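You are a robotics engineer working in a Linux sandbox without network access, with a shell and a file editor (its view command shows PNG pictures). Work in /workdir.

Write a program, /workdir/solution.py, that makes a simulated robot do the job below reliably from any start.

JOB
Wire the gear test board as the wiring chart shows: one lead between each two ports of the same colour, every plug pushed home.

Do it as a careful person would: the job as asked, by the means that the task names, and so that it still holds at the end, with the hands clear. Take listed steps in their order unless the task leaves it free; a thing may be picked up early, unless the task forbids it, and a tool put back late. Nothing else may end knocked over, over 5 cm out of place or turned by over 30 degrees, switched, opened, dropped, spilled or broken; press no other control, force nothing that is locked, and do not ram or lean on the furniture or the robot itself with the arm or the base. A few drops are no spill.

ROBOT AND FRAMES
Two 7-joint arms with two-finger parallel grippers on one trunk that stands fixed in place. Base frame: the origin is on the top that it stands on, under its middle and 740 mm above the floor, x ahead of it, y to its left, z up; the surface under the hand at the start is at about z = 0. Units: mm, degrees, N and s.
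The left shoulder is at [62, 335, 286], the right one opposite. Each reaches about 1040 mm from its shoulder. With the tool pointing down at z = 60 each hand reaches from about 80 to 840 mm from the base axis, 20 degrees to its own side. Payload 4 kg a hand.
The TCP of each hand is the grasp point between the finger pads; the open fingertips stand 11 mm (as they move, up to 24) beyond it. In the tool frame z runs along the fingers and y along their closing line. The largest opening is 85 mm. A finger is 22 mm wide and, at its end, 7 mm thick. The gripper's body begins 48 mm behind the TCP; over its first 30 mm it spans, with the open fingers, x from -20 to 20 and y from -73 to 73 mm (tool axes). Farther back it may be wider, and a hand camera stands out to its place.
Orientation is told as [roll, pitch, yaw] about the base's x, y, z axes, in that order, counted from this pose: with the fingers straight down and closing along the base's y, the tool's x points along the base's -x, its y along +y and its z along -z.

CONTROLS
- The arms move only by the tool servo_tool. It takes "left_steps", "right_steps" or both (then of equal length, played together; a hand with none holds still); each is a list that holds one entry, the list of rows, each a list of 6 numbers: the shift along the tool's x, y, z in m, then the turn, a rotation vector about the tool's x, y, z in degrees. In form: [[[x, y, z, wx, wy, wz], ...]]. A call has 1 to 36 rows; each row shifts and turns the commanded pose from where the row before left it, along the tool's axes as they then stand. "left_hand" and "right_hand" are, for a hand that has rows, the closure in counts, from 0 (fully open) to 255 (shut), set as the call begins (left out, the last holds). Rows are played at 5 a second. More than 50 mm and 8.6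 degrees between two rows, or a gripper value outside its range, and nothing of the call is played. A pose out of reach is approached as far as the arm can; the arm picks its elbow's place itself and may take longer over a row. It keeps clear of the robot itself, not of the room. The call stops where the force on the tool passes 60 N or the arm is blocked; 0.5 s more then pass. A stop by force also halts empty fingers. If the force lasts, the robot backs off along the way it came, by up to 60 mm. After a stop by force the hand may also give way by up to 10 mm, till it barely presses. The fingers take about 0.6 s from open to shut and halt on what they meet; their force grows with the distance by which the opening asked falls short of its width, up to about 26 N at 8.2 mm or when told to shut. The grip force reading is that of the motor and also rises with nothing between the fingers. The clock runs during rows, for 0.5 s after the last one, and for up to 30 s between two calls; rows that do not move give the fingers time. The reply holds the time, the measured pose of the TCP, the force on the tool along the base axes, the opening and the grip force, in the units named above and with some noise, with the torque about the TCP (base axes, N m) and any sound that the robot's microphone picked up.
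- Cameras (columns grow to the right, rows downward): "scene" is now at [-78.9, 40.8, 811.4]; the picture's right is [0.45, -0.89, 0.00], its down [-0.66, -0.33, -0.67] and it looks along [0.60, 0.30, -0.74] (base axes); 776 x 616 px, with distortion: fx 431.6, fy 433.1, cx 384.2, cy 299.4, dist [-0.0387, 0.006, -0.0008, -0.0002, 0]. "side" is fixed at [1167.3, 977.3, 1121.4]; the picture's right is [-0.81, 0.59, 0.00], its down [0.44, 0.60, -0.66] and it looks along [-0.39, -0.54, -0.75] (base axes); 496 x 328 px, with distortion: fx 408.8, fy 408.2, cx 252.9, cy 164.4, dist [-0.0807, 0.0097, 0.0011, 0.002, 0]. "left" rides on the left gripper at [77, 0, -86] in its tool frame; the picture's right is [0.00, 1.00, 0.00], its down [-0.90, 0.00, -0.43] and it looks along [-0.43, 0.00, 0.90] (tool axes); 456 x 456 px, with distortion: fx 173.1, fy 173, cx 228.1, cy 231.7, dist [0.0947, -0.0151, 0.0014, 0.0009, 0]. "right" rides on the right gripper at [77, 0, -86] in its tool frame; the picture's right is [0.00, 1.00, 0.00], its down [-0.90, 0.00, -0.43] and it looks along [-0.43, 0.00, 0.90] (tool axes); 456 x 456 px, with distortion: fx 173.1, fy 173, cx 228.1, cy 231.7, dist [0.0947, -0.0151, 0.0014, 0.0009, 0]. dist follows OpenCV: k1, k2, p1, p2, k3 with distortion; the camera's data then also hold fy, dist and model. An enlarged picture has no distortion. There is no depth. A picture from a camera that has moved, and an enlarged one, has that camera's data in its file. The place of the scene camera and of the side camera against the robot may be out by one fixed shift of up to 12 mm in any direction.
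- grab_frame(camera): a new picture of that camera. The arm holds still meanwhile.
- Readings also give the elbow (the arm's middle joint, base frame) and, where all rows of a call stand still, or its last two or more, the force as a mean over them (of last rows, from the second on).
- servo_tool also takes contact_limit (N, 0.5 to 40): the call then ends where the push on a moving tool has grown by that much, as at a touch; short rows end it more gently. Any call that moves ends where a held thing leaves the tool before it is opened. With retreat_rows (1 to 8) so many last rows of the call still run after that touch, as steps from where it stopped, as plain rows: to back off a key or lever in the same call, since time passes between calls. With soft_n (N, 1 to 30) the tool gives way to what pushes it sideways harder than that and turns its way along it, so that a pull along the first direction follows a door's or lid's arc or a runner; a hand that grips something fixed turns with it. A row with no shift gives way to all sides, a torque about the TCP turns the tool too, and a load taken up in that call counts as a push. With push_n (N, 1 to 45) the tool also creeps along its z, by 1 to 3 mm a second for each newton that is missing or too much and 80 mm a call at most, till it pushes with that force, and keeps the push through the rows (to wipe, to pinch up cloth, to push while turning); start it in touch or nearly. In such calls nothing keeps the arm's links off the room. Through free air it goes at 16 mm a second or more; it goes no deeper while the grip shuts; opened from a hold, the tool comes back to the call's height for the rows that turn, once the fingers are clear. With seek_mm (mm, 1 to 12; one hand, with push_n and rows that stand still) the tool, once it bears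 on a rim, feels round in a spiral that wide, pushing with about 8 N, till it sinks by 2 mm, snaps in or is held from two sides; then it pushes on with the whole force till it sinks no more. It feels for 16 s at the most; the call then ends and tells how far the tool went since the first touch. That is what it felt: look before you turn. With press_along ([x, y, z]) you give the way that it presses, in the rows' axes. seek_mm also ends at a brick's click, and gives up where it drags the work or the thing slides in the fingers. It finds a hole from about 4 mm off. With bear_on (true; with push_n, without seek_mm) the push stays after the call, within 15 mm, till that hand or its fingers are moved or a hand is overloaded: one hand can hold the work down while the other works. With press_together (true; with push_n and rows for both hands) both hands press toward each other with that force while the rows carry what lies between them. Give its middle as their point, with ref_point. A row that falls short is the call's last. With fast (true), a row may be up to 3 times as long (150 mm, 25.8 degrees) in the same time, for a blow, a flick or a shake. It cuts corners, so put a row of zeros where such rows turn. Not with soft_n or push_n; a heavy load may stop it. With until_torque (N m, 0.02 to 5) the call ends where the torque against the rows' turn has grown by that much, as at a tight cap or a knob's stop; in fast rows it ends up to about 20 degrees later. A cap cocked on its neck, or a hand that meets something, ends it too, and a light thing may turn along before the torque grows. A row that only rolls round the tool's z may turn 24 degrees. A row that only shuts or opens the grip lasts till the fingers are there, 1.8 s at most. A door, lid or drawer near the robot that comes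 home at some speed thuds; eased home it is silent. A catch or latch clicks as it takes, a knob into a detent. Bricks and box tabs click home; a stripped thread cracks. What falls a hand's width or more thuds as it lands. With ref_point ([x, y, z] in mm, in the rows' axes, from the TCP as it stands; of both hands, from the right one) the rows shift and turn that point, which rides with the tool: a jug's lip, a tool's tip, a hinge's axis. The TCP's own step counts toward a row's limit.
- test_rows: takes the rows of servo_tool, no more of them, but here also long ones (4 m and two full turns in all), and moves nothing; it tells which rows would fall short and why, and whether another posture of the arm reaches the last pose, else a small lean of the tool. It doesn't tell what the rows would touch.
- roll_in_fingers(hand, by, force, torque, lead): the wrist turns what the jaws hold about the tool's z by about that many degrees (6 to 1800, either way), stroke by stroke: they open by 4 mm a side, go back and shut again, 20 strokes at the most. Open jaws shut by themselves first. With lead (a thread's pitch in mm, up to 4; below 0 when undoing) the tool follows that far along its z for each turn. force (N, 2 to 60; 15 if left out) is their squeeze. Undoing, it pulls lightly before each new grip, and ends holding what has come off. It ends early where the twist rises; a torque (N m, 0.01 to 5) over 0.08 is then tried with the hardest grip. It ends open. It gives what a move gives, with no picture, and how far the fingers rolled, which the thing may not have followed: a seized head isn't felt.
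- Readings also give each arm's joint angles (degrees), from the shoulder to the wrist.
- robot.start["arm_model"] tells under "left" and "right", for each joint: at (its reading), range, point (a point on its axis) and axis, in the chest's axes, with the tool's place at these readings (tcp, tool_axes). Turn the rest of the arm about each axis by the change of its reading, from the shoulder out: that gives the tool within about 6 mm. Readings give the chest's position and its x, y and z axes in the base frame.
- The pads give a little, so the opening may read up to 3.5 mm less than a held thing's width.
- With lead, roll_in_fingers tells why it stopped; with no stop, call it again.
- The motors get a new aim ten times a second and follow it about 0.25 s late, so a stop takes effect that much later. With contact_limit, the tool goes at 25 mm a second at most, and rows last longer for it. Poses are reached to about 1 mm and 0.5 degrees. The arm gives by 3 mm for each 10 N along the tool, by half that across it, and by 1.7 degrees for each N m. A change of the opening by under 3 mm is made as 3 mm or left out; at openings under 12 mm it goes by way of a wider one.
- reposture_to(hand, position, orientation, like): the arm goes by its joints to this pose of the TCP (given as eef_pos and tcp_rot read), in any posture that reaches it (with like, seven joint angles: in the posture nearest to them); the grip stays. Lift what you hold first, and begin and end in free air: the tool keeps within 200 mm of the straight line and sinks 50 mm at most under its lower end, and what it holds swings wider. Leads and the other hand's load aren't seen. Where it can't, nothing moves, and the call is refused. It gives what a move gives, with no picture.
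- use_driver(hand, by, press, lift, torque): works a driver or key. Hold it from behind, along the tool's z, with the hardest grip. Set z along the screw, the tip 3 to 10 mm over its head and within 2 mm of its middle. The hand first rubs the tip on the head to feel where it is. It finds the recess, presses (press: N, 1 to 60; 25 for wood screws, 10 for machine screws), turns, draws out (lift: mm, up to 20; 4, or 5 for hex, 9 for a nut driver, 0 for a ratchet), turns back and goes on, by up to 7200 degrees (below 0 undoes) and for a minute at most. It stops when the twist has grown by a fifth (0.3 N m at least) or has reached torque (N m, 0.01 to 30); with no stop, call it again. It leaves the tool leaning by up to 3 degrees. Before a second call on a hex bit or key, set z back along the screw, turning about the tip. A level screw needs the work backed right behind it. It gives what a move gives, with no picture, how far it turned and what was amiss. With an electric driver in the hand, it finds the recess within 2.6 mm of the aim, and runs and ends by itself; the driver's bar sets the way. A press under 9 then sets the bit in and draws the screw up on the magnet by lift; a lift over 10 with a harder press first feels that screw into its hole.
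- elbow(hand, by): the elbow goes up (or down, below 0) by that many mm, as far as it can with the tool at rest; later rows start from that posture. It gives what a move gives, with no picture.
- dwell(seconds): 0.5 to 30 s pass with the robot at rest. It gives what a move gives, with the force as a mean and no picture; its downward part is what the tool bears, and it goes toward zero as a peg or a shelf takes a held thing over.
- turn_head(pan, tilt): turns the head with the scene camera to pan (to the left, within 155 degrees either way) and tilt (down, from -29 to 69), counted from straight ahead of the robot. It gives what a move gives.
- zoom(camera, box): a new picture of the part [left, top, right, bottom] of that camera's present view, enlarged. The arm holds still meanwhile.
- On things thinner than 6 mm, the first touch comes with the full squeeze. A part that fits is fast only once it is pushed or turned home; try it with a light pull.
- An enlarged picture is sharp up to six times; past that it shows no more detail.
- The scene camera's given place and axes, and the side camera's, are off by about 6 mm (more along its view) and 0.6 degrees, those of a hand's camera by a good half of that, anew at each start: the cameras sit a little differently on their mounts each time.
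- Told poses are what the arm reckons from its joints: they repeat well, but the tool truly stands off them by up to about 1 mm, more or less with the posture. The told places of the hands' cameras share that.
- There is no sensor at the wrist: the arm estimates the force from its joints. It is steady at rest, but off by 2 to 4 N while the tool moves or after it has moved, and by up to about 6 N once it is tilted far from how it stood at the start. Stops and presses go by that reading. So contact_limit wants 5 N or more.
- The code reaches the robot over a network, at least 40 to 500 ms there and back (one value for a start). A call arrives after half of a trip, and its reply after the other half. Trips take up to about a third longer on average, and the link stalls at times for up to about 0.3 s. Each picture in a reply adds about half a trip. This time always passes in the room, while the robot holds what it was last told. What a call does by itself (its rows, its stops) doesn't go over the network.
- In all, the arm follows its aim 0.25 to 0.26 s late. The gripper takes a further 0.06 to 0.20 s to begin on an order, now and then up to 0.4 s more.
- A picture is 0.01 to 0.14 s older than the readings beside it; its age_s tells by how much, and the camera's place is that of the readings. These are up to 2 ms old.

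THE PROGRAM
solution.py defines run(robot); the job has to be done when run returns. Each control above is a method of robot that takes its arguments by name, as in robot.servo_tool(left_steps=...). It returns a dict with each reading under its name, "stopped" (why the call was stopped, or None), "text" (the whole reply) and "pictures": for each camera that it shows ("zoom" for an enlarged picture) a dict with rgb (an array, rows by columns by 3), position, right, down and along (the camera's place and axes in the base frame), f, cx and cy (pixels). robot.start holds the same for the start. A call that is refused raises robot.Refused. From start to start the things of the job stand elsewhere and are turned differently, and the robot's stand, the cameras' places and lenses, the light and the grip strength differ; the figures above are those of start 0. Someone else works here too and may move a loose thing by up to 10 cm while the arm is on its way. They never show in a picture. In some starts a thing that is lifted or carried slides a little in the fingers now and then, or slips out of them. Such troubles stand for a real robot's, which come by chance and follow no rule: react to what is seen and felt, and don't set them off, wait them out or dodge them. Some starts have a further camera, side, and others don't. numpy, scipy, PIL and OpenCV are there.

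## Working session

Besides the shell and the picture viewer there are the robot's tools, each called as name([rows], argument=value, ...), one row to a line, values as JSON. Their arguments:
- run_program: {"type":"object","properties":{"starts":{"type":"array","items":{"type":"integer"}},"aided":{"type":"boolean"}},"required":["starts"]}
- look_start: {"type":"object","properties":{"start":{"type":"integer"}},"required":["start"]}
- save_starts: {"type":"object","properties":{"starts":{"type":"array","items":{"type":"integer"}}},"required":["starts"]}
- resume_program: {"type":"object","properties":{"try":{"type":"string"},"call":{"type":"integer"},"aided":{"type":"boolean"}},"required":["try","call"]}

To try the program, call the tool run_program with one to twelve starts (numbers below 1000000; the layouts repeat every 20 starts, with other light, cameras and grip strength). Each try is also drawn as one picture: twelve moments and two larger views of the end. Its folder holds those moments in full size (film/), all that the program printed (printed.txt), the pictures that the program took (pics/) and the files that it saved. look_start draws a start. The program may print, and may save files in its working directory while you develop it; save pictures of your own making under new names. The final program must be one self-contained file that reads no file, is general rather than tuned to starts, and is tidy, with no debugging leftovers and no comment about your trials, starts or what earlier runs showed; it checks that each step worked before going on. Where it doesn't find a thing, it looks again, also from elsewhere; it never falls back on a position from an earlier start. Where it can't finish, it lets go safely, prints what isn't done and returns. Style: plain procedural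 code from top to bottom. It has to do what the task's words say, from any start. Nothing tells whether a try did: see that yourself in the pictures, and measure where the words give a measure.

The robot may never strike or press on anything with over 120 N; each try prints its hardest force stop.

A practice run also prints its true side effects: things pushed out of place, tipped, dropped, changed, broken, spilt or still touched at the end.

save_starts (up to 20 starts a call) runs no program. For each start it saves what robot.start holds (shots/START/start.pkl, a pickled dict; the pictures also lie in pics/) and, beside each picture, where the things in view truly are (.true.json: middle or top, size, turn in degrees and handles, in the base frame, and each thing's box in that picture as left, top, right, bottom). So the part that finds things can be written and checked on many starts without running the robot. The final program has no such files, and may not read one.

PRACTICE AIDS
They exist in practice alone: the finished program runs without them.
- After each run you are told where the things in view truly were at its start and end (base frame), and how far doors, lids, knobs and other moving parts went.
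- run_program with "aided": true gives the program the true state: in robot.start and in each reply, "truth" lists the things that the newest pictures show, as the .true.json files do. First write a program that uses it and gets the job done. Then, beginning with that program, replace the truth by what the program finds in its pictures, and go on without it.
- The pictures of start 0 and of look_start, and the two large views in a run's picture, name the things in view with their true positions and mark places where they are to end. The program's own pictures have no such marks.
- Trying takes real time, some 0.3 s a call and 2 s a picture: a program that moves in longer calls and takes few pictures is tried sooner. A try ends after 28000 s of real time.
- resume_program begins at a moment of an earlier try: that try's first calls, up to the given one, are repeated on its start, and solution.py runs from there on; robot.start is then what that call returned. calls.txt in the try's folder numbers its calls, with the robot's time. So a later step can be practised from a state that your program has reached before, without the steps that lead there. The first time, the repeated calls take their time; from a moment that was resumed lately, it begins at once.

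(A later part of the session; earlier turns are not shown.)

```bash
cd /workdir && wc -l src/*.py && cat src/a_head.py && cat src/c_motion.py
```

```text
   52 src/a_head.py
  267 src/b_vision.py
  202 src/c_motion.py
  204 src/d_survey.py
  431 src/e_handle.py
   55 src/z_debug.py
 1211 total
"""Wire the gear test board: one lead between each two ports of the same colour.

Lengths are in mm, angles in degrees, places in the robot's base frame.
"""
import itertools
from collections import Counter
from types import SimpleNamespace

import cv2
import numpy as np
from scipy.ndimage import map_coordinates
from scipy.optimize import least_squares, minimize
from scipy.spatial.distance import cdist
from scipy.spatial.transform import Rotation

# The board: its ports stand in one row on an upright face that looks away from the robot.
PORT_SPACING = np.array([0, 55, 87, 142, 174, 206, 261, 316, 348, 403, 458, 490, 522, 554, 609, 664.0])
PORT_HEIGHT = 30.0
RING_RADIUS = 10.6
MECH_PORT, MECH_ROLL = 15, 22.0  # the rear mech stands over this port; the hand gets by it rolled to the side

# A lead: pin, white barrel and black boot at either end of a black cable.
PLUG_RADIUS = 5.5
BARREL_HALF = 13.0
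PLUG_HALF = 23.0
SEAT_GAP = 0.6  # between the face and the barrel of a plug that is home
CABLE_RADIUS = 1.5
CABLE_LENGTH = 290.0
UNTRACED = 40.0  # the cost of pairing two ends between which no cable was traced

# The robot.
HANDS = ("left", "right")
SHOULDER = {"left": np.array([62.0, 335.0, 286.0]), "right": np.array([62.0, -335.0, 286.0])}
UPPER_ARM, FOREARM, WRIST_TO_TCP = 421.0, 314.4, 309.5
JOINT_STIFFNESS = np.array([3750.0] * 4 + [237.0] * 3)  # N m per radian
FINGERTIP = 23.8  # how far the nearly shut fingers reach beyond the TCP
FINGER_HALF, FINGER_THICKNESS = 11.0, 7.0
FINGER_SLOPE = 0.06  # the fingertips stay more than this far below the middle of a hand camera's picture
CAMERA_PLACE = np.array([77.0, 0.0, -86.0])
CAMERA_AXES = np.array([[0.0, 1.0, 0.0], [-0.903, 0.0, -0.43], [-0.43, 0.0, 0.903]]).T
# The hand's outline: the corners of its cross-sections (tool z, half width in x, in y), its camera and its rear box.
HAND_OUTLINE = np.array(
    [(i * x, j * y, z) for i in (-1, 1) for j in (-1, 0, 1) for z, x, y in
     ((22, 11, 20), (-10, 13, 38), (-48, 17, 66), (-78, 21, 66), (-102, 38, 38), (-170, 38, 38), (-220, 60, 60))]
    + [CAMERA_PLACE + corner for corner in itertools.product((-25, 25), repeat=3)]
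    + list(itertools.product([-56], (-22, 0, 22), (-84, -123))))

LOOK_HEIGHT = 120.0  # of the TCP, for a close look and for moves with the hand empty
CARRY_HEIGHT = 75.0
PUSH_LIMIT = 40.0  # N

UP = np.array([0.0, 0.0, 1.0])


# ---------------------------------------------------------------- moving the arms

def tool_axes(yaw, roll=0.0, lean=0.0):
    """Fingers down with the camera toward yaw; the wrist rolls to the right of that way and leans toward it."""
    return Rotation.from_euler("ZXY", [yaw, roll, lean], degrees=True).as_matrix() * [1, -1, -1]


def tool_angles(axes):
    return Rotation.from_matrix(axes * [1, -1, -1]).as_euler("ZXY", degrees=True)


def measured_pose(job, hand):
    turn = Rotation.from_euler("xyz", job.reading[hand + "_tcp_rot"], degrees=True)
    return np.array(job.reading[hand + "_eef_pos"], float), turn.as_matrix() * [-1, 1, -1]


def rows_through(pose, waypoints):
    """Servo rows from a pose through waypoints (place, axes, mm per row)."""
    place, axes = pose
    rows = []
    for goal, goal_axes, step in waypoints:
        angles, goal_angles = tool_angles(axes), tool_angles(goal_axes)
        count = int(np.ceil(max(np.linalg.norm(goal - place) / step, abs(goal_angles - angles).sum() / 8, 1)))
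        for next_place, next_angles in zip(np.linspace(place, goal, count + 1)[1:],
                                           np.linspace(angles, goal_angles, count + 1)[1:]):
            next_axes = tool_axes(*next_angles)
            turn = Rotation.from_matrix(axes.T @ next_axes).as_rotvec(degrees=True)
            rows.append([float(v) for v in (*(next_place - place) @ axes / 1000, *turn)])
            place, axes = next_place, next_axes
    return rows


def grip_counts(opening):
    return int(np.clip(round(190 - (opening - 21.6) / 0.37), 0, 255)) if opening > 0 else 255


def move(job, hand, waypoints, opening=None, loaded=False, **options):
    """Move a hand through waypoints; tells whether it went all the way without a stop."""
    rows = rows_through(job.aim[hand], waypoints)
    if opening is not None:
        options[hand + "_hand"] = grip_counts(opening)
    for first in range(0, len(rows), 36):
        job.reading = job.robot.servo_tool(**{hand + "_steps": [rows[first:first + 36]]}, **options)
        log_move(job, hand, waypoints[-1][0], len(rows))  #DBG
        if job.reading["stopped"]:
            job.aim[hand] = measured_pose(job, hand)
            return False
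    (goal, goal_axes, _), (place, axes) = waypoints[-1], measured_pose(job, hand)
    miss = np.linalg.norm(place - goal)
    turn = Rotation.from_matrix(goal_axes.T @ axes).as_rotvec()
    # Rows count from the commanded pose; in free air the readings are let in to keep it from drifting.
    share = 0.0 if loaded else 1.0 if miss > 2.5 else 0.4
    job.aim[hand] = goal + share * (place - goal), goal_axes @ Rotation.from_rotvec(share * turn).as_matrix()
    return loaded or miss < 8


def set_fingers(job, hand, opening):
    return move(job, hand, [(*job.aim[hand], 1)] * 3, opening=opening, loaded=True)


def lift(job, hand, height, step=25, **options):
    place, axes = job.aim[hand]
    return place[2] > height - 1 or move(job, hand, [(np.append(place[:2], height), axes, step)], **options)


def board_point(job, out, along, height):
    """The point so far in front of the board's face, so far along it from its first port, and so high."""
    return np.append((job.board.origin + out * job.board.out + along * job.board.along)[:2], height)


def board_coordinates(job, points):
    offsets = np.asarray(points) - job.board.origin
    return offsets @ job.board.out, offsets @ job.board.along


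def arm_margin(job, hand, place, axes):
    """How many mm the arm has to spare at a pose: of its reach, and between its upper arm and the chart."""
    reach = place - WRIST_TO_TCP * axes[:, 2] - SHOULDER[hand]
    distance, level = np.linalg.norm(reach), np.linalg.norm(reach[:2])
    if distance > UPPER_ARM + FOREARM or abs(wrap(tool_angles(axes)[0] - np.degrees(np.arctan2(reach[1], reach[0])))) > 150:
        return -100.0
    rise = np.arctan2(reach[2], level) + np.arccos((UPPER_ARM ** 2 + distance ** 2 - FOREARM ** 2) / (2 * UPPER_ARM * distance))
    upper_arm = np.append(np.cos(rise) * reach[:2] / level, np.sin(rise))
    chart_edge = np.linspace(board_point(job, -245, 60, 333), board_point(job, -245, 620, 333), 40) - SHOULDER[hand]
    gaps = chart_edge - np.clip(chart_edge @ upper_arm, 0, UPPER_ARM)[:, None] * upper_arm
    return min(716 - distance, np.linalg.norm(gaps, axis=1).min() - 60)


def hand_is_clear(job, place, axes):
    """Whether the hand at a pose keeps off the board, the gear parts on it, the chart and the next bench."""
    points = place + HAND_OUTLINE @ axes.T
    out, along = board_coordinates(job, points)
    on_board = (along > -45) & (along < 730)
    tops = np.max([64 * (on_board & (out < 4)), 92 * (on_board & (out < -3)), 116 * (on_board & (out < -10)),
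                   184 * ((out < -11) & (abs(along - PORT_SPACING[MECH_PORT]) < 25)),
                   (on_board & (out < -90)) * (75 - 1.76 * (out + 90)), 300 * (along > 830)], axis=0)
    return not ((tops > 0) & (points[:, 2] < tops)).any()


def make_way(job, hand):
    """Take the other hand aside, so that this one can work in front of the board."""
    other = HANDS[hand == "left"]
    if job.working == other:
        lift(job, other, LOOK_HEIGHT + 40)
        aside = board_point(job, 50, 640, 340) if other == "left" else board_point(job, 30, -260, 340)
        move(job, other, [(aside, tool_axes(0), 45)])
    job.working = hand


def go_to(job, hand, place, axes, opening=None):
    """Bring the empty hand to a pose in the free air in front of the board."""
    make_way(job, hand)
    lift(job, hand, LOOK_HEIGHT)
    return move(job, hand, [(place, axes, 40)], opening=opening)


def arm_give(job, hand, point, force):
    """The shift (mm) and turn (radians) by which the aim has to lead for the hand to push so at a point."""
    model = job.robot.start["arm_model"][hand]
    frame, shift = np.array(job.reading["chest axes"], float).T, np.array(job.reading["chest position"], float)
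    tcp = measured_pose(job, hand)[0]
    give = np.zeros((2, 3))
    for pivot, axis, start, angle, stiffness in zip(model["point"], model["axis"], model["at"],
                                                    job.reading[hand + "_joint angles"], JOINT_STIFFNESS):
        pivot, axis = frame @ pivot + shift, frame @ axis
        twist = np.cross(axis, point - pivot) @ force / 1000 / stiffness
        give += twist * np.array([np.cross(axis, tcp - pivot), axis])
        turn = Rotation.from_rotvec(axis * (angle - start), degrees=True).as_matrix()
        frame, shift = turn @ frame, turn @ (shift - pivot) + pivot
    return give


def take_view(job, hand, box):
    reply = job.robot.zoom(camera=hand, box=[int(v) for v in box])
    job.shots, job.truth = job.shots + 1, reply.get("truth")  #DBG
    return make_view(reply["pictures"]["zoom"], job.mount[hand])


def view_of(job, hand, point, half):
    """An enlarged picture round a point, half so many of the camera's pixels wide."""
    place, axes = measured_pose(job, hand)
    local = ((point - place) @ axes - CAMERA_PLACE) @ CAMERA_AXES
    camera = job.robot.start["pictures"][hand]
    pixel = np.array([camera["cx"], camera["cy"]]) + camera["f"] * local[:2] / local[2]
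    pixel = np.clip(np.rint(pixel), half, np.array(camera["rgb"].shape[1::-1]) - half)
    return take_view(job, hand, [*(pixel - half), *(pixel + half)])


# ---------------------------------------------------------------- getting ready

def raise_arms(job):
    """Both hands go up and to their own sides, with the cameras outward and the elbows on top."""
    for hand in HANDS:
        place, axes = measured_pose(job, hand)
        climb = np.array([0, 0, 440 - place[2]]) @ axes / 1000
        job.reading = job.robot.servo_tool(**{hand + "_steps": [[[*map(float, climb / 8), 0, 0, 0]] * 8]})
    for hand, place in (("right", [470, -350, 440]), ("left", [520, 335, 440])):
        job.reading = job.robot.reposture_to(hand=hand, position=place, orientation=[0, 0, 180], like=[0, 25, 0, 60, 0, 95, 0])
        job.aim[hand] = measured_pose(job, hand)


def find_board(job):
    for place in ([630, 260, 300], [680, 335, 250], [560, 150, 330], [540, 450, 350]):
        move(job, "left", [(np.array(place, float), tool_axes(0), 40)])
        job.board = spot_board([take_view(job, "left", [left, 90, left + 240, 330]) for left in (0, 216)])
        if job.board:
            return True
    return False


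def calibrate(job, hand):
    """Fit the hand camera's mount and the board's pose to the port rings, seen from several sides."""
    stations = {"left": ((110, 590, 150, 0), (75, 520, 130, -40), (75, 470, 130, 40), (125, 330, 220, 0), (70, 215, 115, 0)),
                "right": ((75, -45, 130, -40), (105, 35, 150, 0), (60, 140, 125, 40), (60, 110, 115, 0))}[hand]
    sightings = []
    for out, along, height, yaw in stations:
        place, axes = board_point(job, out, along, height), tool_axes(job.board.yaw + yaw)
        if arm_margin(job, hand, place, axes) < 0 or not go_to(job, hand, place, axes, opening=90):
            continue
        view = view_of(job, hand, board_point(job, 0, along - out * np.tan(np.radians(yaw)), PORT_HEIGHT), 100)
        for port, centre in enumerate(job.board.ports):
            ring = fit_ring(view, centre, job.board)
            if ring:
                sightings.append((view, port, project(view, ring[0])))
    if len(sightings) < 6:
        return False

    def errors(guess):
        board = make_board(*guess[6:])
        views = {id(view): make_view(view.picture, guess[:6]) for view, _, _ in sightings}
        misses = [(project(views[id(view)], board.ports[port]) - pixel) / view.f
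                  * np.linalg.norm(board.ports[port] - view.eye) / 0.3 for view, port, pixel in sightings]
        return np.concatenate([np.ravel(misses), guess[:3] / 0.5, guess[3:6] / 4, [(guess[8] - PORT_HEIGHT) / 0.3]])

    fit = least_squares(errors, [*job.mount[hand], *job.board.origin, job.board.yaw], loss="soft_l1")
    job.mount[hand], job.board_for[hand] = fit.x[:6], make_board(*fit.x[6:])
    if hand == "left":
        job.board = job.board_for[hand]
    log("calib", hand, len(sightings), [p for _, p, _ in sightings], fit.x.round(2), "rms %.2f" % (0.3 * np.sqrt(np.mean(fit.fun[:-7] ** 2))))  #DBG
    return np.median(abs(fit.fun)) < 2
```

```bash
cd /workdir && cat src/e_handle.py | head -420
```

```text
# ---------------------------------------------------------------- taking a plug and putting it down

def grasp_pose(stance, point, yaw, back=0.0):
    """The pose at which the fingertips touch the table round a point, or one drawn back from it."""
    axes = tool_axes(wrap(yaw + stance.flip), stance.roll, stance.lean)
    tip = np.append(point[:2], FINGER_HALF * abs(axes[2, 0]) + (FINGER_THICKNESS + 8.5) * abs(axes[2, 1]))
    return tip - (FINGERTIP + back) * axes[:, 2], axes


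def can_take(job, stance, point, yaw):
    poses = [grasp_pose(stance, point, yaw, back) for back in (0, LOOK_HEIGHT - FINGERTIP)]
    poses.append((np.append(poses[0][0][:2], LOOK_HEIGHT), poses[0][1]))
    return all(arm_margin(job, stance.hand, *pose) > 0 and hand_is_clear(job, *pose) for pose in poses)


def port_axes(board, port, lean=0.0):
    return tool_axes(board.yaw, MECH_ROLL * (port == MECH_PORT), lean)


def port_margin(job, hand, port, lean=0.0):
    return arm_margin(job, hand, board_point(job, 50, PORT_SPACING[port], 50), port_axes(job.board, port, lean))


def choose_stance(job, point, yaw, port):
    """How a hand can stand over a part of a lead, or None; from a direct stance it can go on to the port."""
    options = []
    for hand, flip, roll, lean in itertools.product(HANDS, (0, 180), (0, -6, 6, -11, 11), (0, -9, 9, -17, 17, -25, 25, -33, 33)):
        stance = SimpleNamespace(hand=hand, flip=flip, roll=roll, lean=lean)
        if can_take(job, stance, point, yaw):
            spare = min(port_margin(job, hand, port), arm_margin(job, hand, *grasp_pose(stance, point, yaw)))
            stance.direct = flip == 0 and lean == 0 and spare > 0
            stance.cost = (3 * (not stance.direct) + flip / 180 + abs(lean) / 8 + abs(roll) / 4
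                           - np.clip(spare, 0, 40) / 40 + 0.3 * (hand == "right"))
            options.append(stance)
    return min(options, key=lambda option: option.cost, default=None)


def close_look(job, stance, point, yaw):
    """A fine map of the table round a point, made from above it, and the loose plugs in it."""
    go_to(job, stance.hand, *grasp_pose(stance, point, yaw, LOOK_HEIGHT - FINGERTIP), opening=45)
    table = table_map([view_of(job, stance.hand, point, 60)], job.board, point - 65, (130, 130), 3.0)
    return table, loose_plugs(job, table)


def finger_room(job, point, yaw, opening, plugs):
    """How far the fingers round a point stay from these loose plugs and from the plugs in the ports."""
    ported = [job.board.ports[port] + out * job.board.out for port in job.seated | job.unseated for out in (5, 15, 25, 33)]
    room = np.inf
    for bodies, thickness in ((ported, 16), ([p for plug in plugs for p in plug_line(plug)[1:-1]], FINGER_THICKNESS)):
        offsets = np.reshape(bodies, (-1, 3)) - point
        along = np.maximum(abs(offsets @ heading(yaw)) - FINGER_HALF, 0)
        across = np.maximum(abs(offsets @ heading(yaw + 90)) - opening / 2 - thickness, 0)
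        room = min(room, np.hypot(along, across).min(initial=np.inf) - PLUG_RADIUS)
    return room


def choose_grip(job, stance, table, plug, others):
    """Where along a plug, and opened how wide, the fingers meet the fewest cables and no other plug; or None."""
    def blackness(along, across):
        points = plug_points(plug.seen, plug.yaw, along, across)
        return min((read_map(table, table.black, points) > 0.6).sum() / 12, 1.0)

    options = []
    for station, opening in itertools.product((-15, -10, -5, 1, 3, 5, 7, 9, 11, 16, 22, 28), (21.5, 16.5, 27.0)):
        point = plug.place + station * heading(plug.yaw)
        room = finger_room(job, point, plug.yaw, opening, others)
        if room < 0.5 or not can_take(job, stance, point, plug.yaw):
            continue
        along = np.arange(station - FINGER_HALF - 1, station + FINGER_HALF + 1.1)
        inner, outer = opening / 2, opening / 2 + FINGER_THICKNESS
        over = blackness(along[abs(along) < BARREL_HALF - 1.5], np.arange(-4, 4.1))
        between = max(blackness(along, side * np.arange(6.5, inner + 0.6)) for side in (-1, 1))
        under = max(blackness(along, side * np.arange(inner + 1, outer + 1.1)) for side in (-1, 1))
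        direct = stance.direct and 0 < station < 12
        cost = (10 * over + 3 * between + under + 3 * (not direct) + 0.4 * max(5 - room, 0)
                + 0.08 * abs(station - 5) + 0.06 * abs(opening - 21.5) + 0.012 * opening * abs(stance.roll)
                + 4 * sum(np.linalg.norm(point - place) < 5 for place in job.bad_grips))
        options.append(SimpleNamespace(cost=cost, stance=stance, point=point, yaw=plug.yaw, station=station, opening=opening,
                                       direct=direct, beside=max(between, under) > 0.2 and station < 20))
    best = min(options, key=lambda option: option.cost, default=None)
    return best if best and best.cost < 9 + 0.2 * abs(stance.roll) else None


def choose_cable_grip(job, plug, port):
    """A free stretch of a plug's cable, as near to the plug as may be, with the stance for it; or None."""
    if plug.cable is None:
        return None
    clutter = np.argwhere(job.table.dark > 0.7) / job.table.scale + job.table.corner
    options = []
    for k in range(3, 34, 2):
        point, run_on = plug.cable[k], plug.cable[k + 2] - plug.cable[k - 2]
        yaw = np.degrees(np.arctan2(run_on[1], run_on[0]))
        stance = choose_stance(job, point, yaw, port)
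        if stance and point[2] < 8 and finger_room(job, point, yaw, 16.5, job.plugs) > 1:
            offsets = clutter - slide_to_height(job.table.eye, point, PLUG_RADIUS)[:2]
            along, across = abs(offsets @ heading(yaw)[:2]), abs(offsets @ heading(yaw + 90)[:2])
            crossing = min(((along < 13) & (across > 4) & (across < 16)).sum() / 15, 1.0)
            cost = (6 * crossing + k / 6 + abs(stance.lean) / 10 + abs(stance.roll) / 2 + stance.flip / 180
                    + 4 * sum(np.linalg.norm(point - place) < 10 for place in job.bad_grips))
            options.append(SimpleNamespace(cost=cost, stance=stance, point=point, yaw=yaw, station=PLUG_HALF + 4 * k,
                                           opening=16.5, direct=False, beside=False))
    return min(options, key=lambda option: option.cost, default=None)


def touch_table(job, hand, place, axes, opening=None):
    """Go down onto a pose till the fingers touch; gives how far above it that was."""
    if move(job, hand, [(np.append(place[:2], job.aim[hand][0][2]), axes, 20), (place + 42 * UP, axes, 25)], opening=opening):
        move(job, hand, [(place + 6 * UP, axes, 5), (place - 4 * UP, axes, 1.3)], contact_limit=6)
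    return measured_pose(job, hand)[0][2] - place[2]


def let_go(job, hand):
    set_fingers(job, hand, 18)
    place, axes = job.aim[hand]
    place = place - 12 * axes[:, 2]
    move(job, hand, [(place, axes, 12), (np.append(place[:2], max(place[2], LOOK_HEIGHT)), axes, 20)])


def take(job, grip):
    """Close the fingers on a part of a lead; gives the table's height there, or None where that failed."""
    hand, upright = grip.stance.hand, grip.stance.lean == grip.stance.roll == 0
    place, axes = grasp_pose(grip.stance, grip.point, grip.yaw)
    touch = touch_table(job, hand, place, axes, grip.opening)
    floor = touch if abs(touch) < 1.2 and upright and not grip.beside else job.table_height[hand]
    job.table_height[hand] = floor
    if touch < floor + 4.2:
        # Cables that lie beside the plug are to pass under the fingertips.
        rise = 0.3 if grip.station > 20 or not upright else 3.2 if grip.beside else 1.1
        move(job, hand, [(place + max(touch + 0.3, floor + rise) * UP, axes, 5)])
        set_fingers(job, hand, 0)
        width = job.reading[hand + "_opening"]
        log_take(grip, touch, floor, width)  #DBG
        if 9.5 < width < 12.2 or (not grip.direct and 0.6 < width < 16):
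            return floor
    log("take failed, touch %.1f" % touch)  #DBG
    job.bad_grips.append(grip.point)
    let_go(job, hand)
    return None


def carry(job, hand, place, axes):
    """Carry a held plug over the other leads to above a pose; gives up where it is caught or lost."""
    here, here_axes = job.aim[hand]
    above = np.append(place[:2], CARRY_HEIGHT)
    leave, arrive = (np.append(point[:2], CARRY_HEIGHT) + max(55 - board_coordinates(job, point)[0], 0) * job.board.out
                     for point in (here, place))
    return move(job, hand, [(leave, here_axes, 12), (arrive, axes, 12), (above, axes, 12)], contact_limit=9)


def unwound_yaw(job, grip, plug, port):
    """The held part's yaw, counted so that turning it back to zero leaves the cable without a coil."""
    if plug.cable is None or abs(grip.yaw) < 120:
        return grip.yaw
    steps = np.diff(plug.cable[max(int(grip.station - PLUG_HALF) // 4, 0):], axis=0)
    headings = np.unwrap(np.arctan2(steps[:, 1], steps[:, 0]))
    way = plug.mate.yaw + 180 * np.sign(job.partner[port] - port) - np.degrees(headings[-1] - headings[0])
    return grip.yaw if grip.yaw * way > 0 or abs(way) < 90 else grip.yaw + 360 * np.sign(way)


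def free_spot(job, grip, plug, port):
    """A clear place near the port from which a hand can take the plug straight to it, and the pose that lays it there."""
    table, stance = job.table, grip.stance
    clutter = ((table.dark > 0.6) | (table.white > 0.6)).astype(np.uint8)
    own = plug_line(plug) if plug.cable is None else np.vstack([plug_line(plug), plug.cable[:25]])
    cv2.polylines(clutter, [np.rint((own[:, :2] - table.corner)[:, ::-1]).astype(np.int32)], False, 0, 15)
    room = cv2.distanceTransform(1 - clutter, cv2.DIST_L2, 3)
    yaw = wrap(np.clip(wrap(grip.yaw + stance.flip) - unwound_yaw(job, grip, plug, port), -120, 120) - stance.flip)
    mate_along, side = board_coordinates(job, plug.mate.place)[1], np.sign(port - job.partner[port])
    options = []
    for out, along in itertools.product(range(60, 150, 10), PORT_SPACING[port] + np.arange(-150, 151, 10)):
        spot = board_point(job, out, along, PLUG_RADIUS)
        cramped = max(30 - read_map(table, room, plug_points(spot, yaw, [-15, 0, 15], [0])).min(), 0)
        # A plug that is laid past its mate coils the cable; one laid far from it stretches the cable.
        cost = ((cramped / 6) ** 2 + abs(along - PORT_SPACING[port]) / 50 + np.linalg.norm(spot - plug.place) / 60
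                + min(max(50 - side * (along - mate_along), 0) / 8, 8) + max(np.linalg.norm(spot - plug.mate.place) - 170, 0) / 10
                + 3 * sum(np.linalg.norm(spot - place) < 25 for bad_port, place in job.bad_spots if bad_port == port))
        if -60 < along < 710:
            options.append((cost, out, along))
    for _, out, along in sorted(options):
        spot = board_point(job, out, along, PLUG_RADIUS)
        point = spot + min(grip.station, 60) * heading(yaw)
        takers = [SimpleNamespace(hand=hand, flip=0, roll=0, lean=0) for hand in HANDS if port_margin(job, hand, port) > 0]
        if any(can_take(job, taker, spot + 15 * heading(yaw), yaw) for taker in takers):
            for lean in (stance.lean, stance.lean / 2, stance.lean / 4):
                layer = SimpleNamespace(hand=stance.hand, flip=stance.flip, roll=0, lean=lean)
                if can_take(job, layer, point, yaw):
                    return grasp_pose(layer, point, yaw)
    nearer = grip.point + 0.3 * (board_point(job, 90, 330, 0) - grip.point)
    return grasp_pose(stance, nearer if can_take(job, stance, nearer, grip.yaw) else grip.point, grip.yaw)


def put_down(job, grip, plug, port):
    """Lay the held plug down on a free spot; gives the plug as it should lie now."""
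    hand = grip.stance.hand
    job.bad_spots.append((port, plug.place))
    place, axes = free_spot(job, grip, plug, port)
    if not carry(job, hand, place, axes):
        here, axes = job.aim[hand]
        place = np.append(here[:2], place[2])
    if hand_is_clear(job, place, axes):
        touch_table(job, hand, place, axes)
    let_go(job, hand)
    yaw = tool_angles(axes)[0] - grip.stance.flip
    laid = make_plug(np.append((place + FINGERTIP * axes[:, 2] - min(grip.station, 60) * heading(yaw))[:2], PLUG_RADIUS), yaw)
    laid.mate = plug.mate
    if port in job.tails:
        job.tails[port] = laid
    log("put down", laid.place.round(), round(laid.yaw))  #DBG
    return laid


# ---------------------------------------------------------------- plugging in

def steepest(profile, places, near, reach):
    """Where a brightness profile rises most steeply, within reach of a place, and how steeply."""
    slope = np.gradient(cv2.GaussianBlur(profile[None], (0, 0), 2.5)[0]) * (abs(places - near) < reach)
    return places[slope.argmax()], slope.max()


def held_plug(view, tcp, axes, middle):
    """The held plug's middle in the tool's axes and how far its pin dips; None where it has slid or is gone."""
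    back, side, down = axes.T
    centre, steps = tcp + axes @ middle, np.arange(-24, 24, 0.1)

    def brightness(points):
        return np.log(colours_at(view, points)[0].mean(0)[:, 2] + 30)

    strip = centre + np.linspace(-1.2, 1.2, 7)[:, None, None] * side + steps[:, None] * back
    rear, rear_slope = steepest(-brightness(strip - 3.8 * down), steps, BARREL_HALF, 7)
    front, front_slope = steepest(brightness(strip - 5.0 * down), steps, -BARREL_HALF, 7)
    across = brightness(centre + (front + np.linspace(1, 2.5, 7))[:, None, None] * back + steps[:, None] * side)
    flanks = steepest(across, steps, -PLUG_RADIUS, 1.5)[0], steepest(-across, steps, PLUG_RADIUS, 1.5)[0]
    aside = np.mean(flanks) if abs(np.ptp(flanks) - 2 * PLUG_RADIUS) < 0.9 else 0.0
    # A plug that its cable held up by the boot looks short to the slanting camera; its front lay on the table.
    dip = (2 * BARREL_HALF + 0.65 - rear + front) / 0.275
    nose = front + 0.65 + 0.087 * dip
    log("held dip %.1f nose %.1f aside %.1f" % (dip, nose + 13, aside), np.round([rear_slope, front_slope], 2))  #DBG
    if min(rear_slope, front_slope) < 0.04 or not -4 < dip < 17 or abs(nose + BARREL_HALF - 0.08 * dip) > 2:
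        return None
    dip = dip if dip > 2.5 else 0.0
    return middle + [nose + BARREL_HALF, aside, -BARREL_HALF * np.sin(np.radians(dip))], dip


def find_hole(view, board, port):
    """How far the middle of a port's hole, found by its bright rim, lies from where it is reckoned to be."""
    angles = np.linspace(0, 2 * np.pi, 36, endpoint=False)
    unit = np.stack([np.cos(angles), np.sin(angles)], -1)
    face = np.array([board.along, UP])
    shifts = np.stack(np.meshgrid(*[np.arange(-2.5, 2.51, 0.1)] * 2), -1).reshape(-1, 1, 2)
    inside, rim = (colours_at(view, board.ports[port] + (shifts + radius * unit) @ face)[0].min(-1) for radius in (2.85, 3.45))
    score = np.percentile(np.log((rim + 20) / (inside + 20)), 30, axis=1)
    log("hole", shifts[score.argmax(), 0].round(2), round(float(score.max()), 2))  #DBG
    return shifts[score.argmax(), 0] @ face * (score.max() > 0.3)


def push_home(job, hand, home, axes, middle, limit):
    """Push in small steps to the pose at which the plug is home, then ease off: "home", "jammed" or "short"."""
    out = job.board.out
    rest = np.array(job.reading[hand + "_wrist_force"], float)
    aimed = depth = (measured_pose(job, hand)[0] - home) @ out
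    push, aside, first_touch, snapped, outcome = 0.0, np.zeros(3), None, None, "short"
    job.trace = []  #DBG
    for _ in range(30):
        # The aim leads by what the arm gives under the push, and yields to the hole sideways.
        aimed -= 4 if depth > 14 else 2.5 if push > 3 or depth < 8 else 1.8
        shift, turn = arm_give(job, hand, home + depth * out + axes @ middle, -(max(push, 0) + 2 * (depth < 14)) * out)
        aim = home + aside + shift + (aimed - shift @ out) * out, Rotation.from_rotvec(turn).as_matrix() @ axes
        if not move(job, hand, [(*aim, 10)], loaded=True):
            break
        force = job.reading[hand + "_wrist_force"] - rest
        before, push, depth = depth, force @ out, (measured_pose(job, hand)[0] - home) @ out
        job.trace.append("%.1f:%.0f(%.0f,%.0f)%s" % (depth, push, force[1], force[2], "S" * ("snap" in job.reading["text"])))  #DBG
        if push > 4:
            aside = np.clip(aside + 0.1 * (force - push * out), -2, 2)
        if snapped is not None and (before - depth < 0.5 or push > snapped + 6 or depth < -1.5):
            break
        if snapped is None and "snap" in job.reading["text"]:
            snapped, outcome = push, "home"
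        elif snapped is None:
            if first_touch is None and push > 3:
                first_touch = depth, push
            stuck = first_touch and push > first_touch[1] + 11 and first_touch[0] - depth < 0.06 * (push - first_touch[1])
            if (depth > 7.3 and (stuck or push > 22)) or (depth > 11.5 and push > 9):
                outcome = "jammed"
                break
            if depth < -2 or push > limit:
                break
    log("push", outcome, aside.round(1), " ".join(job.trace))  #DBG
    move(job, hand, [(measured_pose(job, hand)[0], axes, 6)], loaded=True)
    return outcome


def seat_of(job, hand, port):
    """Where the middle of a plug is when it is home, as this hand reckons."""
    board = job.board_for[hand]
    return np.append(board.ports[port, :2], PORT_HEIGHT + job.table_height[hand]) + (BARREL_HALF + SEAT_GAP) * board.out


def insert(job, hand, middle, port):
    """Take the held plug to a port and push it in; tells whether the plug has left the hand."""
    board, seat = job.board_for[hand], seat_of(job, hand, port)
    axes = port_axes(board, port)
    ready = seat - axes @ middle + 17.5 * board.out
    if not (carry(job, hand, ready, axes) and move(job, hand, [(ready, axes, 8), (ready, axes, 8)], contact_limit=9)):
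        return False
    tcp, held_axes = measured_pose(job, hand)
    view = view_of(job, hand, tcp + held_axes @ middle - 8 * board.out, 38)
    log_held(job, tcp + held_axes @ middle)  #DBG
    lie = held_plug(view, tcp, held_axes, middle)
    if lie is None or port_margin(job, hand, port, lie[1]) < 0:
        return False
    middle, axes = lie[0], port_axes(board, port, lie[1])
    # The picture tells the hole's place well only across the fingers.
    home = seat - axes @ middle + find_hole(view, board, port) @ axes[:, 1] * axes[:, 1]
    if lie[1]:
        move(job, hand, [(home + 17.5 * board.out, axes, 4)] * 2)
    outcome = push_home(job, hand, home, axes, middle, limit=PUSH_LIMIT)
    if outcome == "jammed":
        move(job, hand, [(home + 22 * board.out, axes, 5)])
        return False
    let_go(job, hand)
    (job.seated if outcome == "home" else job.unseated).add(port)
    return True


def check_port(job, hand, port):
    """Look at a port from close by and note whether a plug is in it and home; gives how far it stands out."""
    board = job.board_for[hand]
    go_to(job, hand, board_point(job, 35, PORT_SPACING[port], LOOK_HEIGHT), tool_axes(board.yaw), opening=45)
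    gap = standing_out(view_of(job, hand, board.ports[port] + 20 * board.out, 45), board, port)
    log("check", port, job.shots, gap)  #DBG
    job.seated.discard(port)
    job.unseated.discard(port)
    if gap is not None:
        (job.seated if gap < 1.5 else job.unseated).add(port)
    return gap


def press_in(job, port):
    """Push home a plug that hangs in its port, with the fingers behind its barrel where they cannot slide."""
    hand = max(HANDS, key=lambda hand: port_margin(job, hand, port))
    gap = check_port(job, hand, port)
    if port not in job.unseated:
        return
    out, axes = job.board_for[hand].out, port_axes(job.board_for[hand], port)
    middle = np.array([-BARREL_HALF - FINGER_HALF, 0, FINGERTIP - 7])
    home = seat_of(job, hand, port) - axes @ middle
    behind = home + (gap + 1.5) * out
    move(job, hand, [(behind - back * axes[:, 2], axes, 20) for back in (70, 20)], opening=18)
    if move(job, hand, [(behind, axes, 5)], contact_limit=6):
        set_fingers(job, hand, 0)
        log("behind, width", job.reading[hand + "_opening"])  #DBG
        push_home(job, hand, home, axes, middle, limit=52)
    let_go(job, hand)
    check_port(job, hand, port)


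def wire(job, plug, port):
    """Bring a plug from the table into a port, laying it down in between where needed; tells whether it got there."""
    tolerance = 7, 15
    for _ in range(3):
        stance, grip = choose_stance(job, plug.place + 6 * heading(plug.yaw), plug.yaw, port), None
        log("wire", port, plug.place.round(), round(plug.yaw), stance and list(vars(stance).values()))  #DBG
        if stance:
            table, near = close_look(job, stance, plug.place, plug.yaw)
            log_close(job, table, near, plug)  #DBG
            seen = [other for other in near if same_plug(other, plug, *tolerance)]
            if len(seen) != 1:
                return False
            seen[0].cable, seen[0].mate, plug = plug.cable, plug.mate, seen[0]
            grip = choose_grip(job, stance, table, plug, [other for other in near if other is not plug])
        if grip is None:
            grip = choose_cable_grip(job, plug, port)
            if grip and go_to(job, grip.stance.hand, *grasp_pose(grip.stance, grip.point, grip.yaw, LOOK_HEIGHT - FINGERTIP)):
                if take(job, grip) is not None:
                    put_down(job, grip, plug, port)
            return False
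        floor = take(job, grip)
        if floor is None:
            return False
        tcp, axes = measured_pose(job, stance.hand)
        if grip.direct and insert(job, stance.hand, (plug.place + floor * UP - tcp) @ axes * [1, 0, 1], port):
            return True
        plug, tolerance = put_down(job, grip, plug, port), (12, 35)
    return False


# ---------------------------------------------------------------- the job

def doubtful_ports(job, views):
    """The ports whose plugs are not known to be home, or do not look it in an overview."""
    gaps = {port: standing_out(clearest_view(views, job.board.ports[port]), job.board, port) for port in job.seated}
    return sorted(job.unseated | {port for port, gap in gaps.items() if gap is None or gap > 2.6})


def wire_board(job):
    views = overview(job)
    job.pairs = pair_ports(job, views)
    job.partner = {port: mate for pair in job.pairs for port, mate in (pair, pair[::-1])}
    idle = 0
    while len(job.seated) < len(job.partner) and sum(job.tries.values()) < 36 and idle < 4:
        survey(job, views)
        task = next_task(job)
        idle = 0 if task else idle + 1
        if task:
            job.tries[task[1]] += 1
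            if not wire(job, *task):
                job.setbacks.append(task[0])
        views = overview(job)
        doubtful = doubtful_ports(job, views)
        for port in doubtful:
            press_in(job, port)
        if doubtful:
            views = overview(job)


def run(robot):
    job = SimpleNamespace(robot=robot, reading=robot.start, aim={}, working="left", board=None, board_for={},
```

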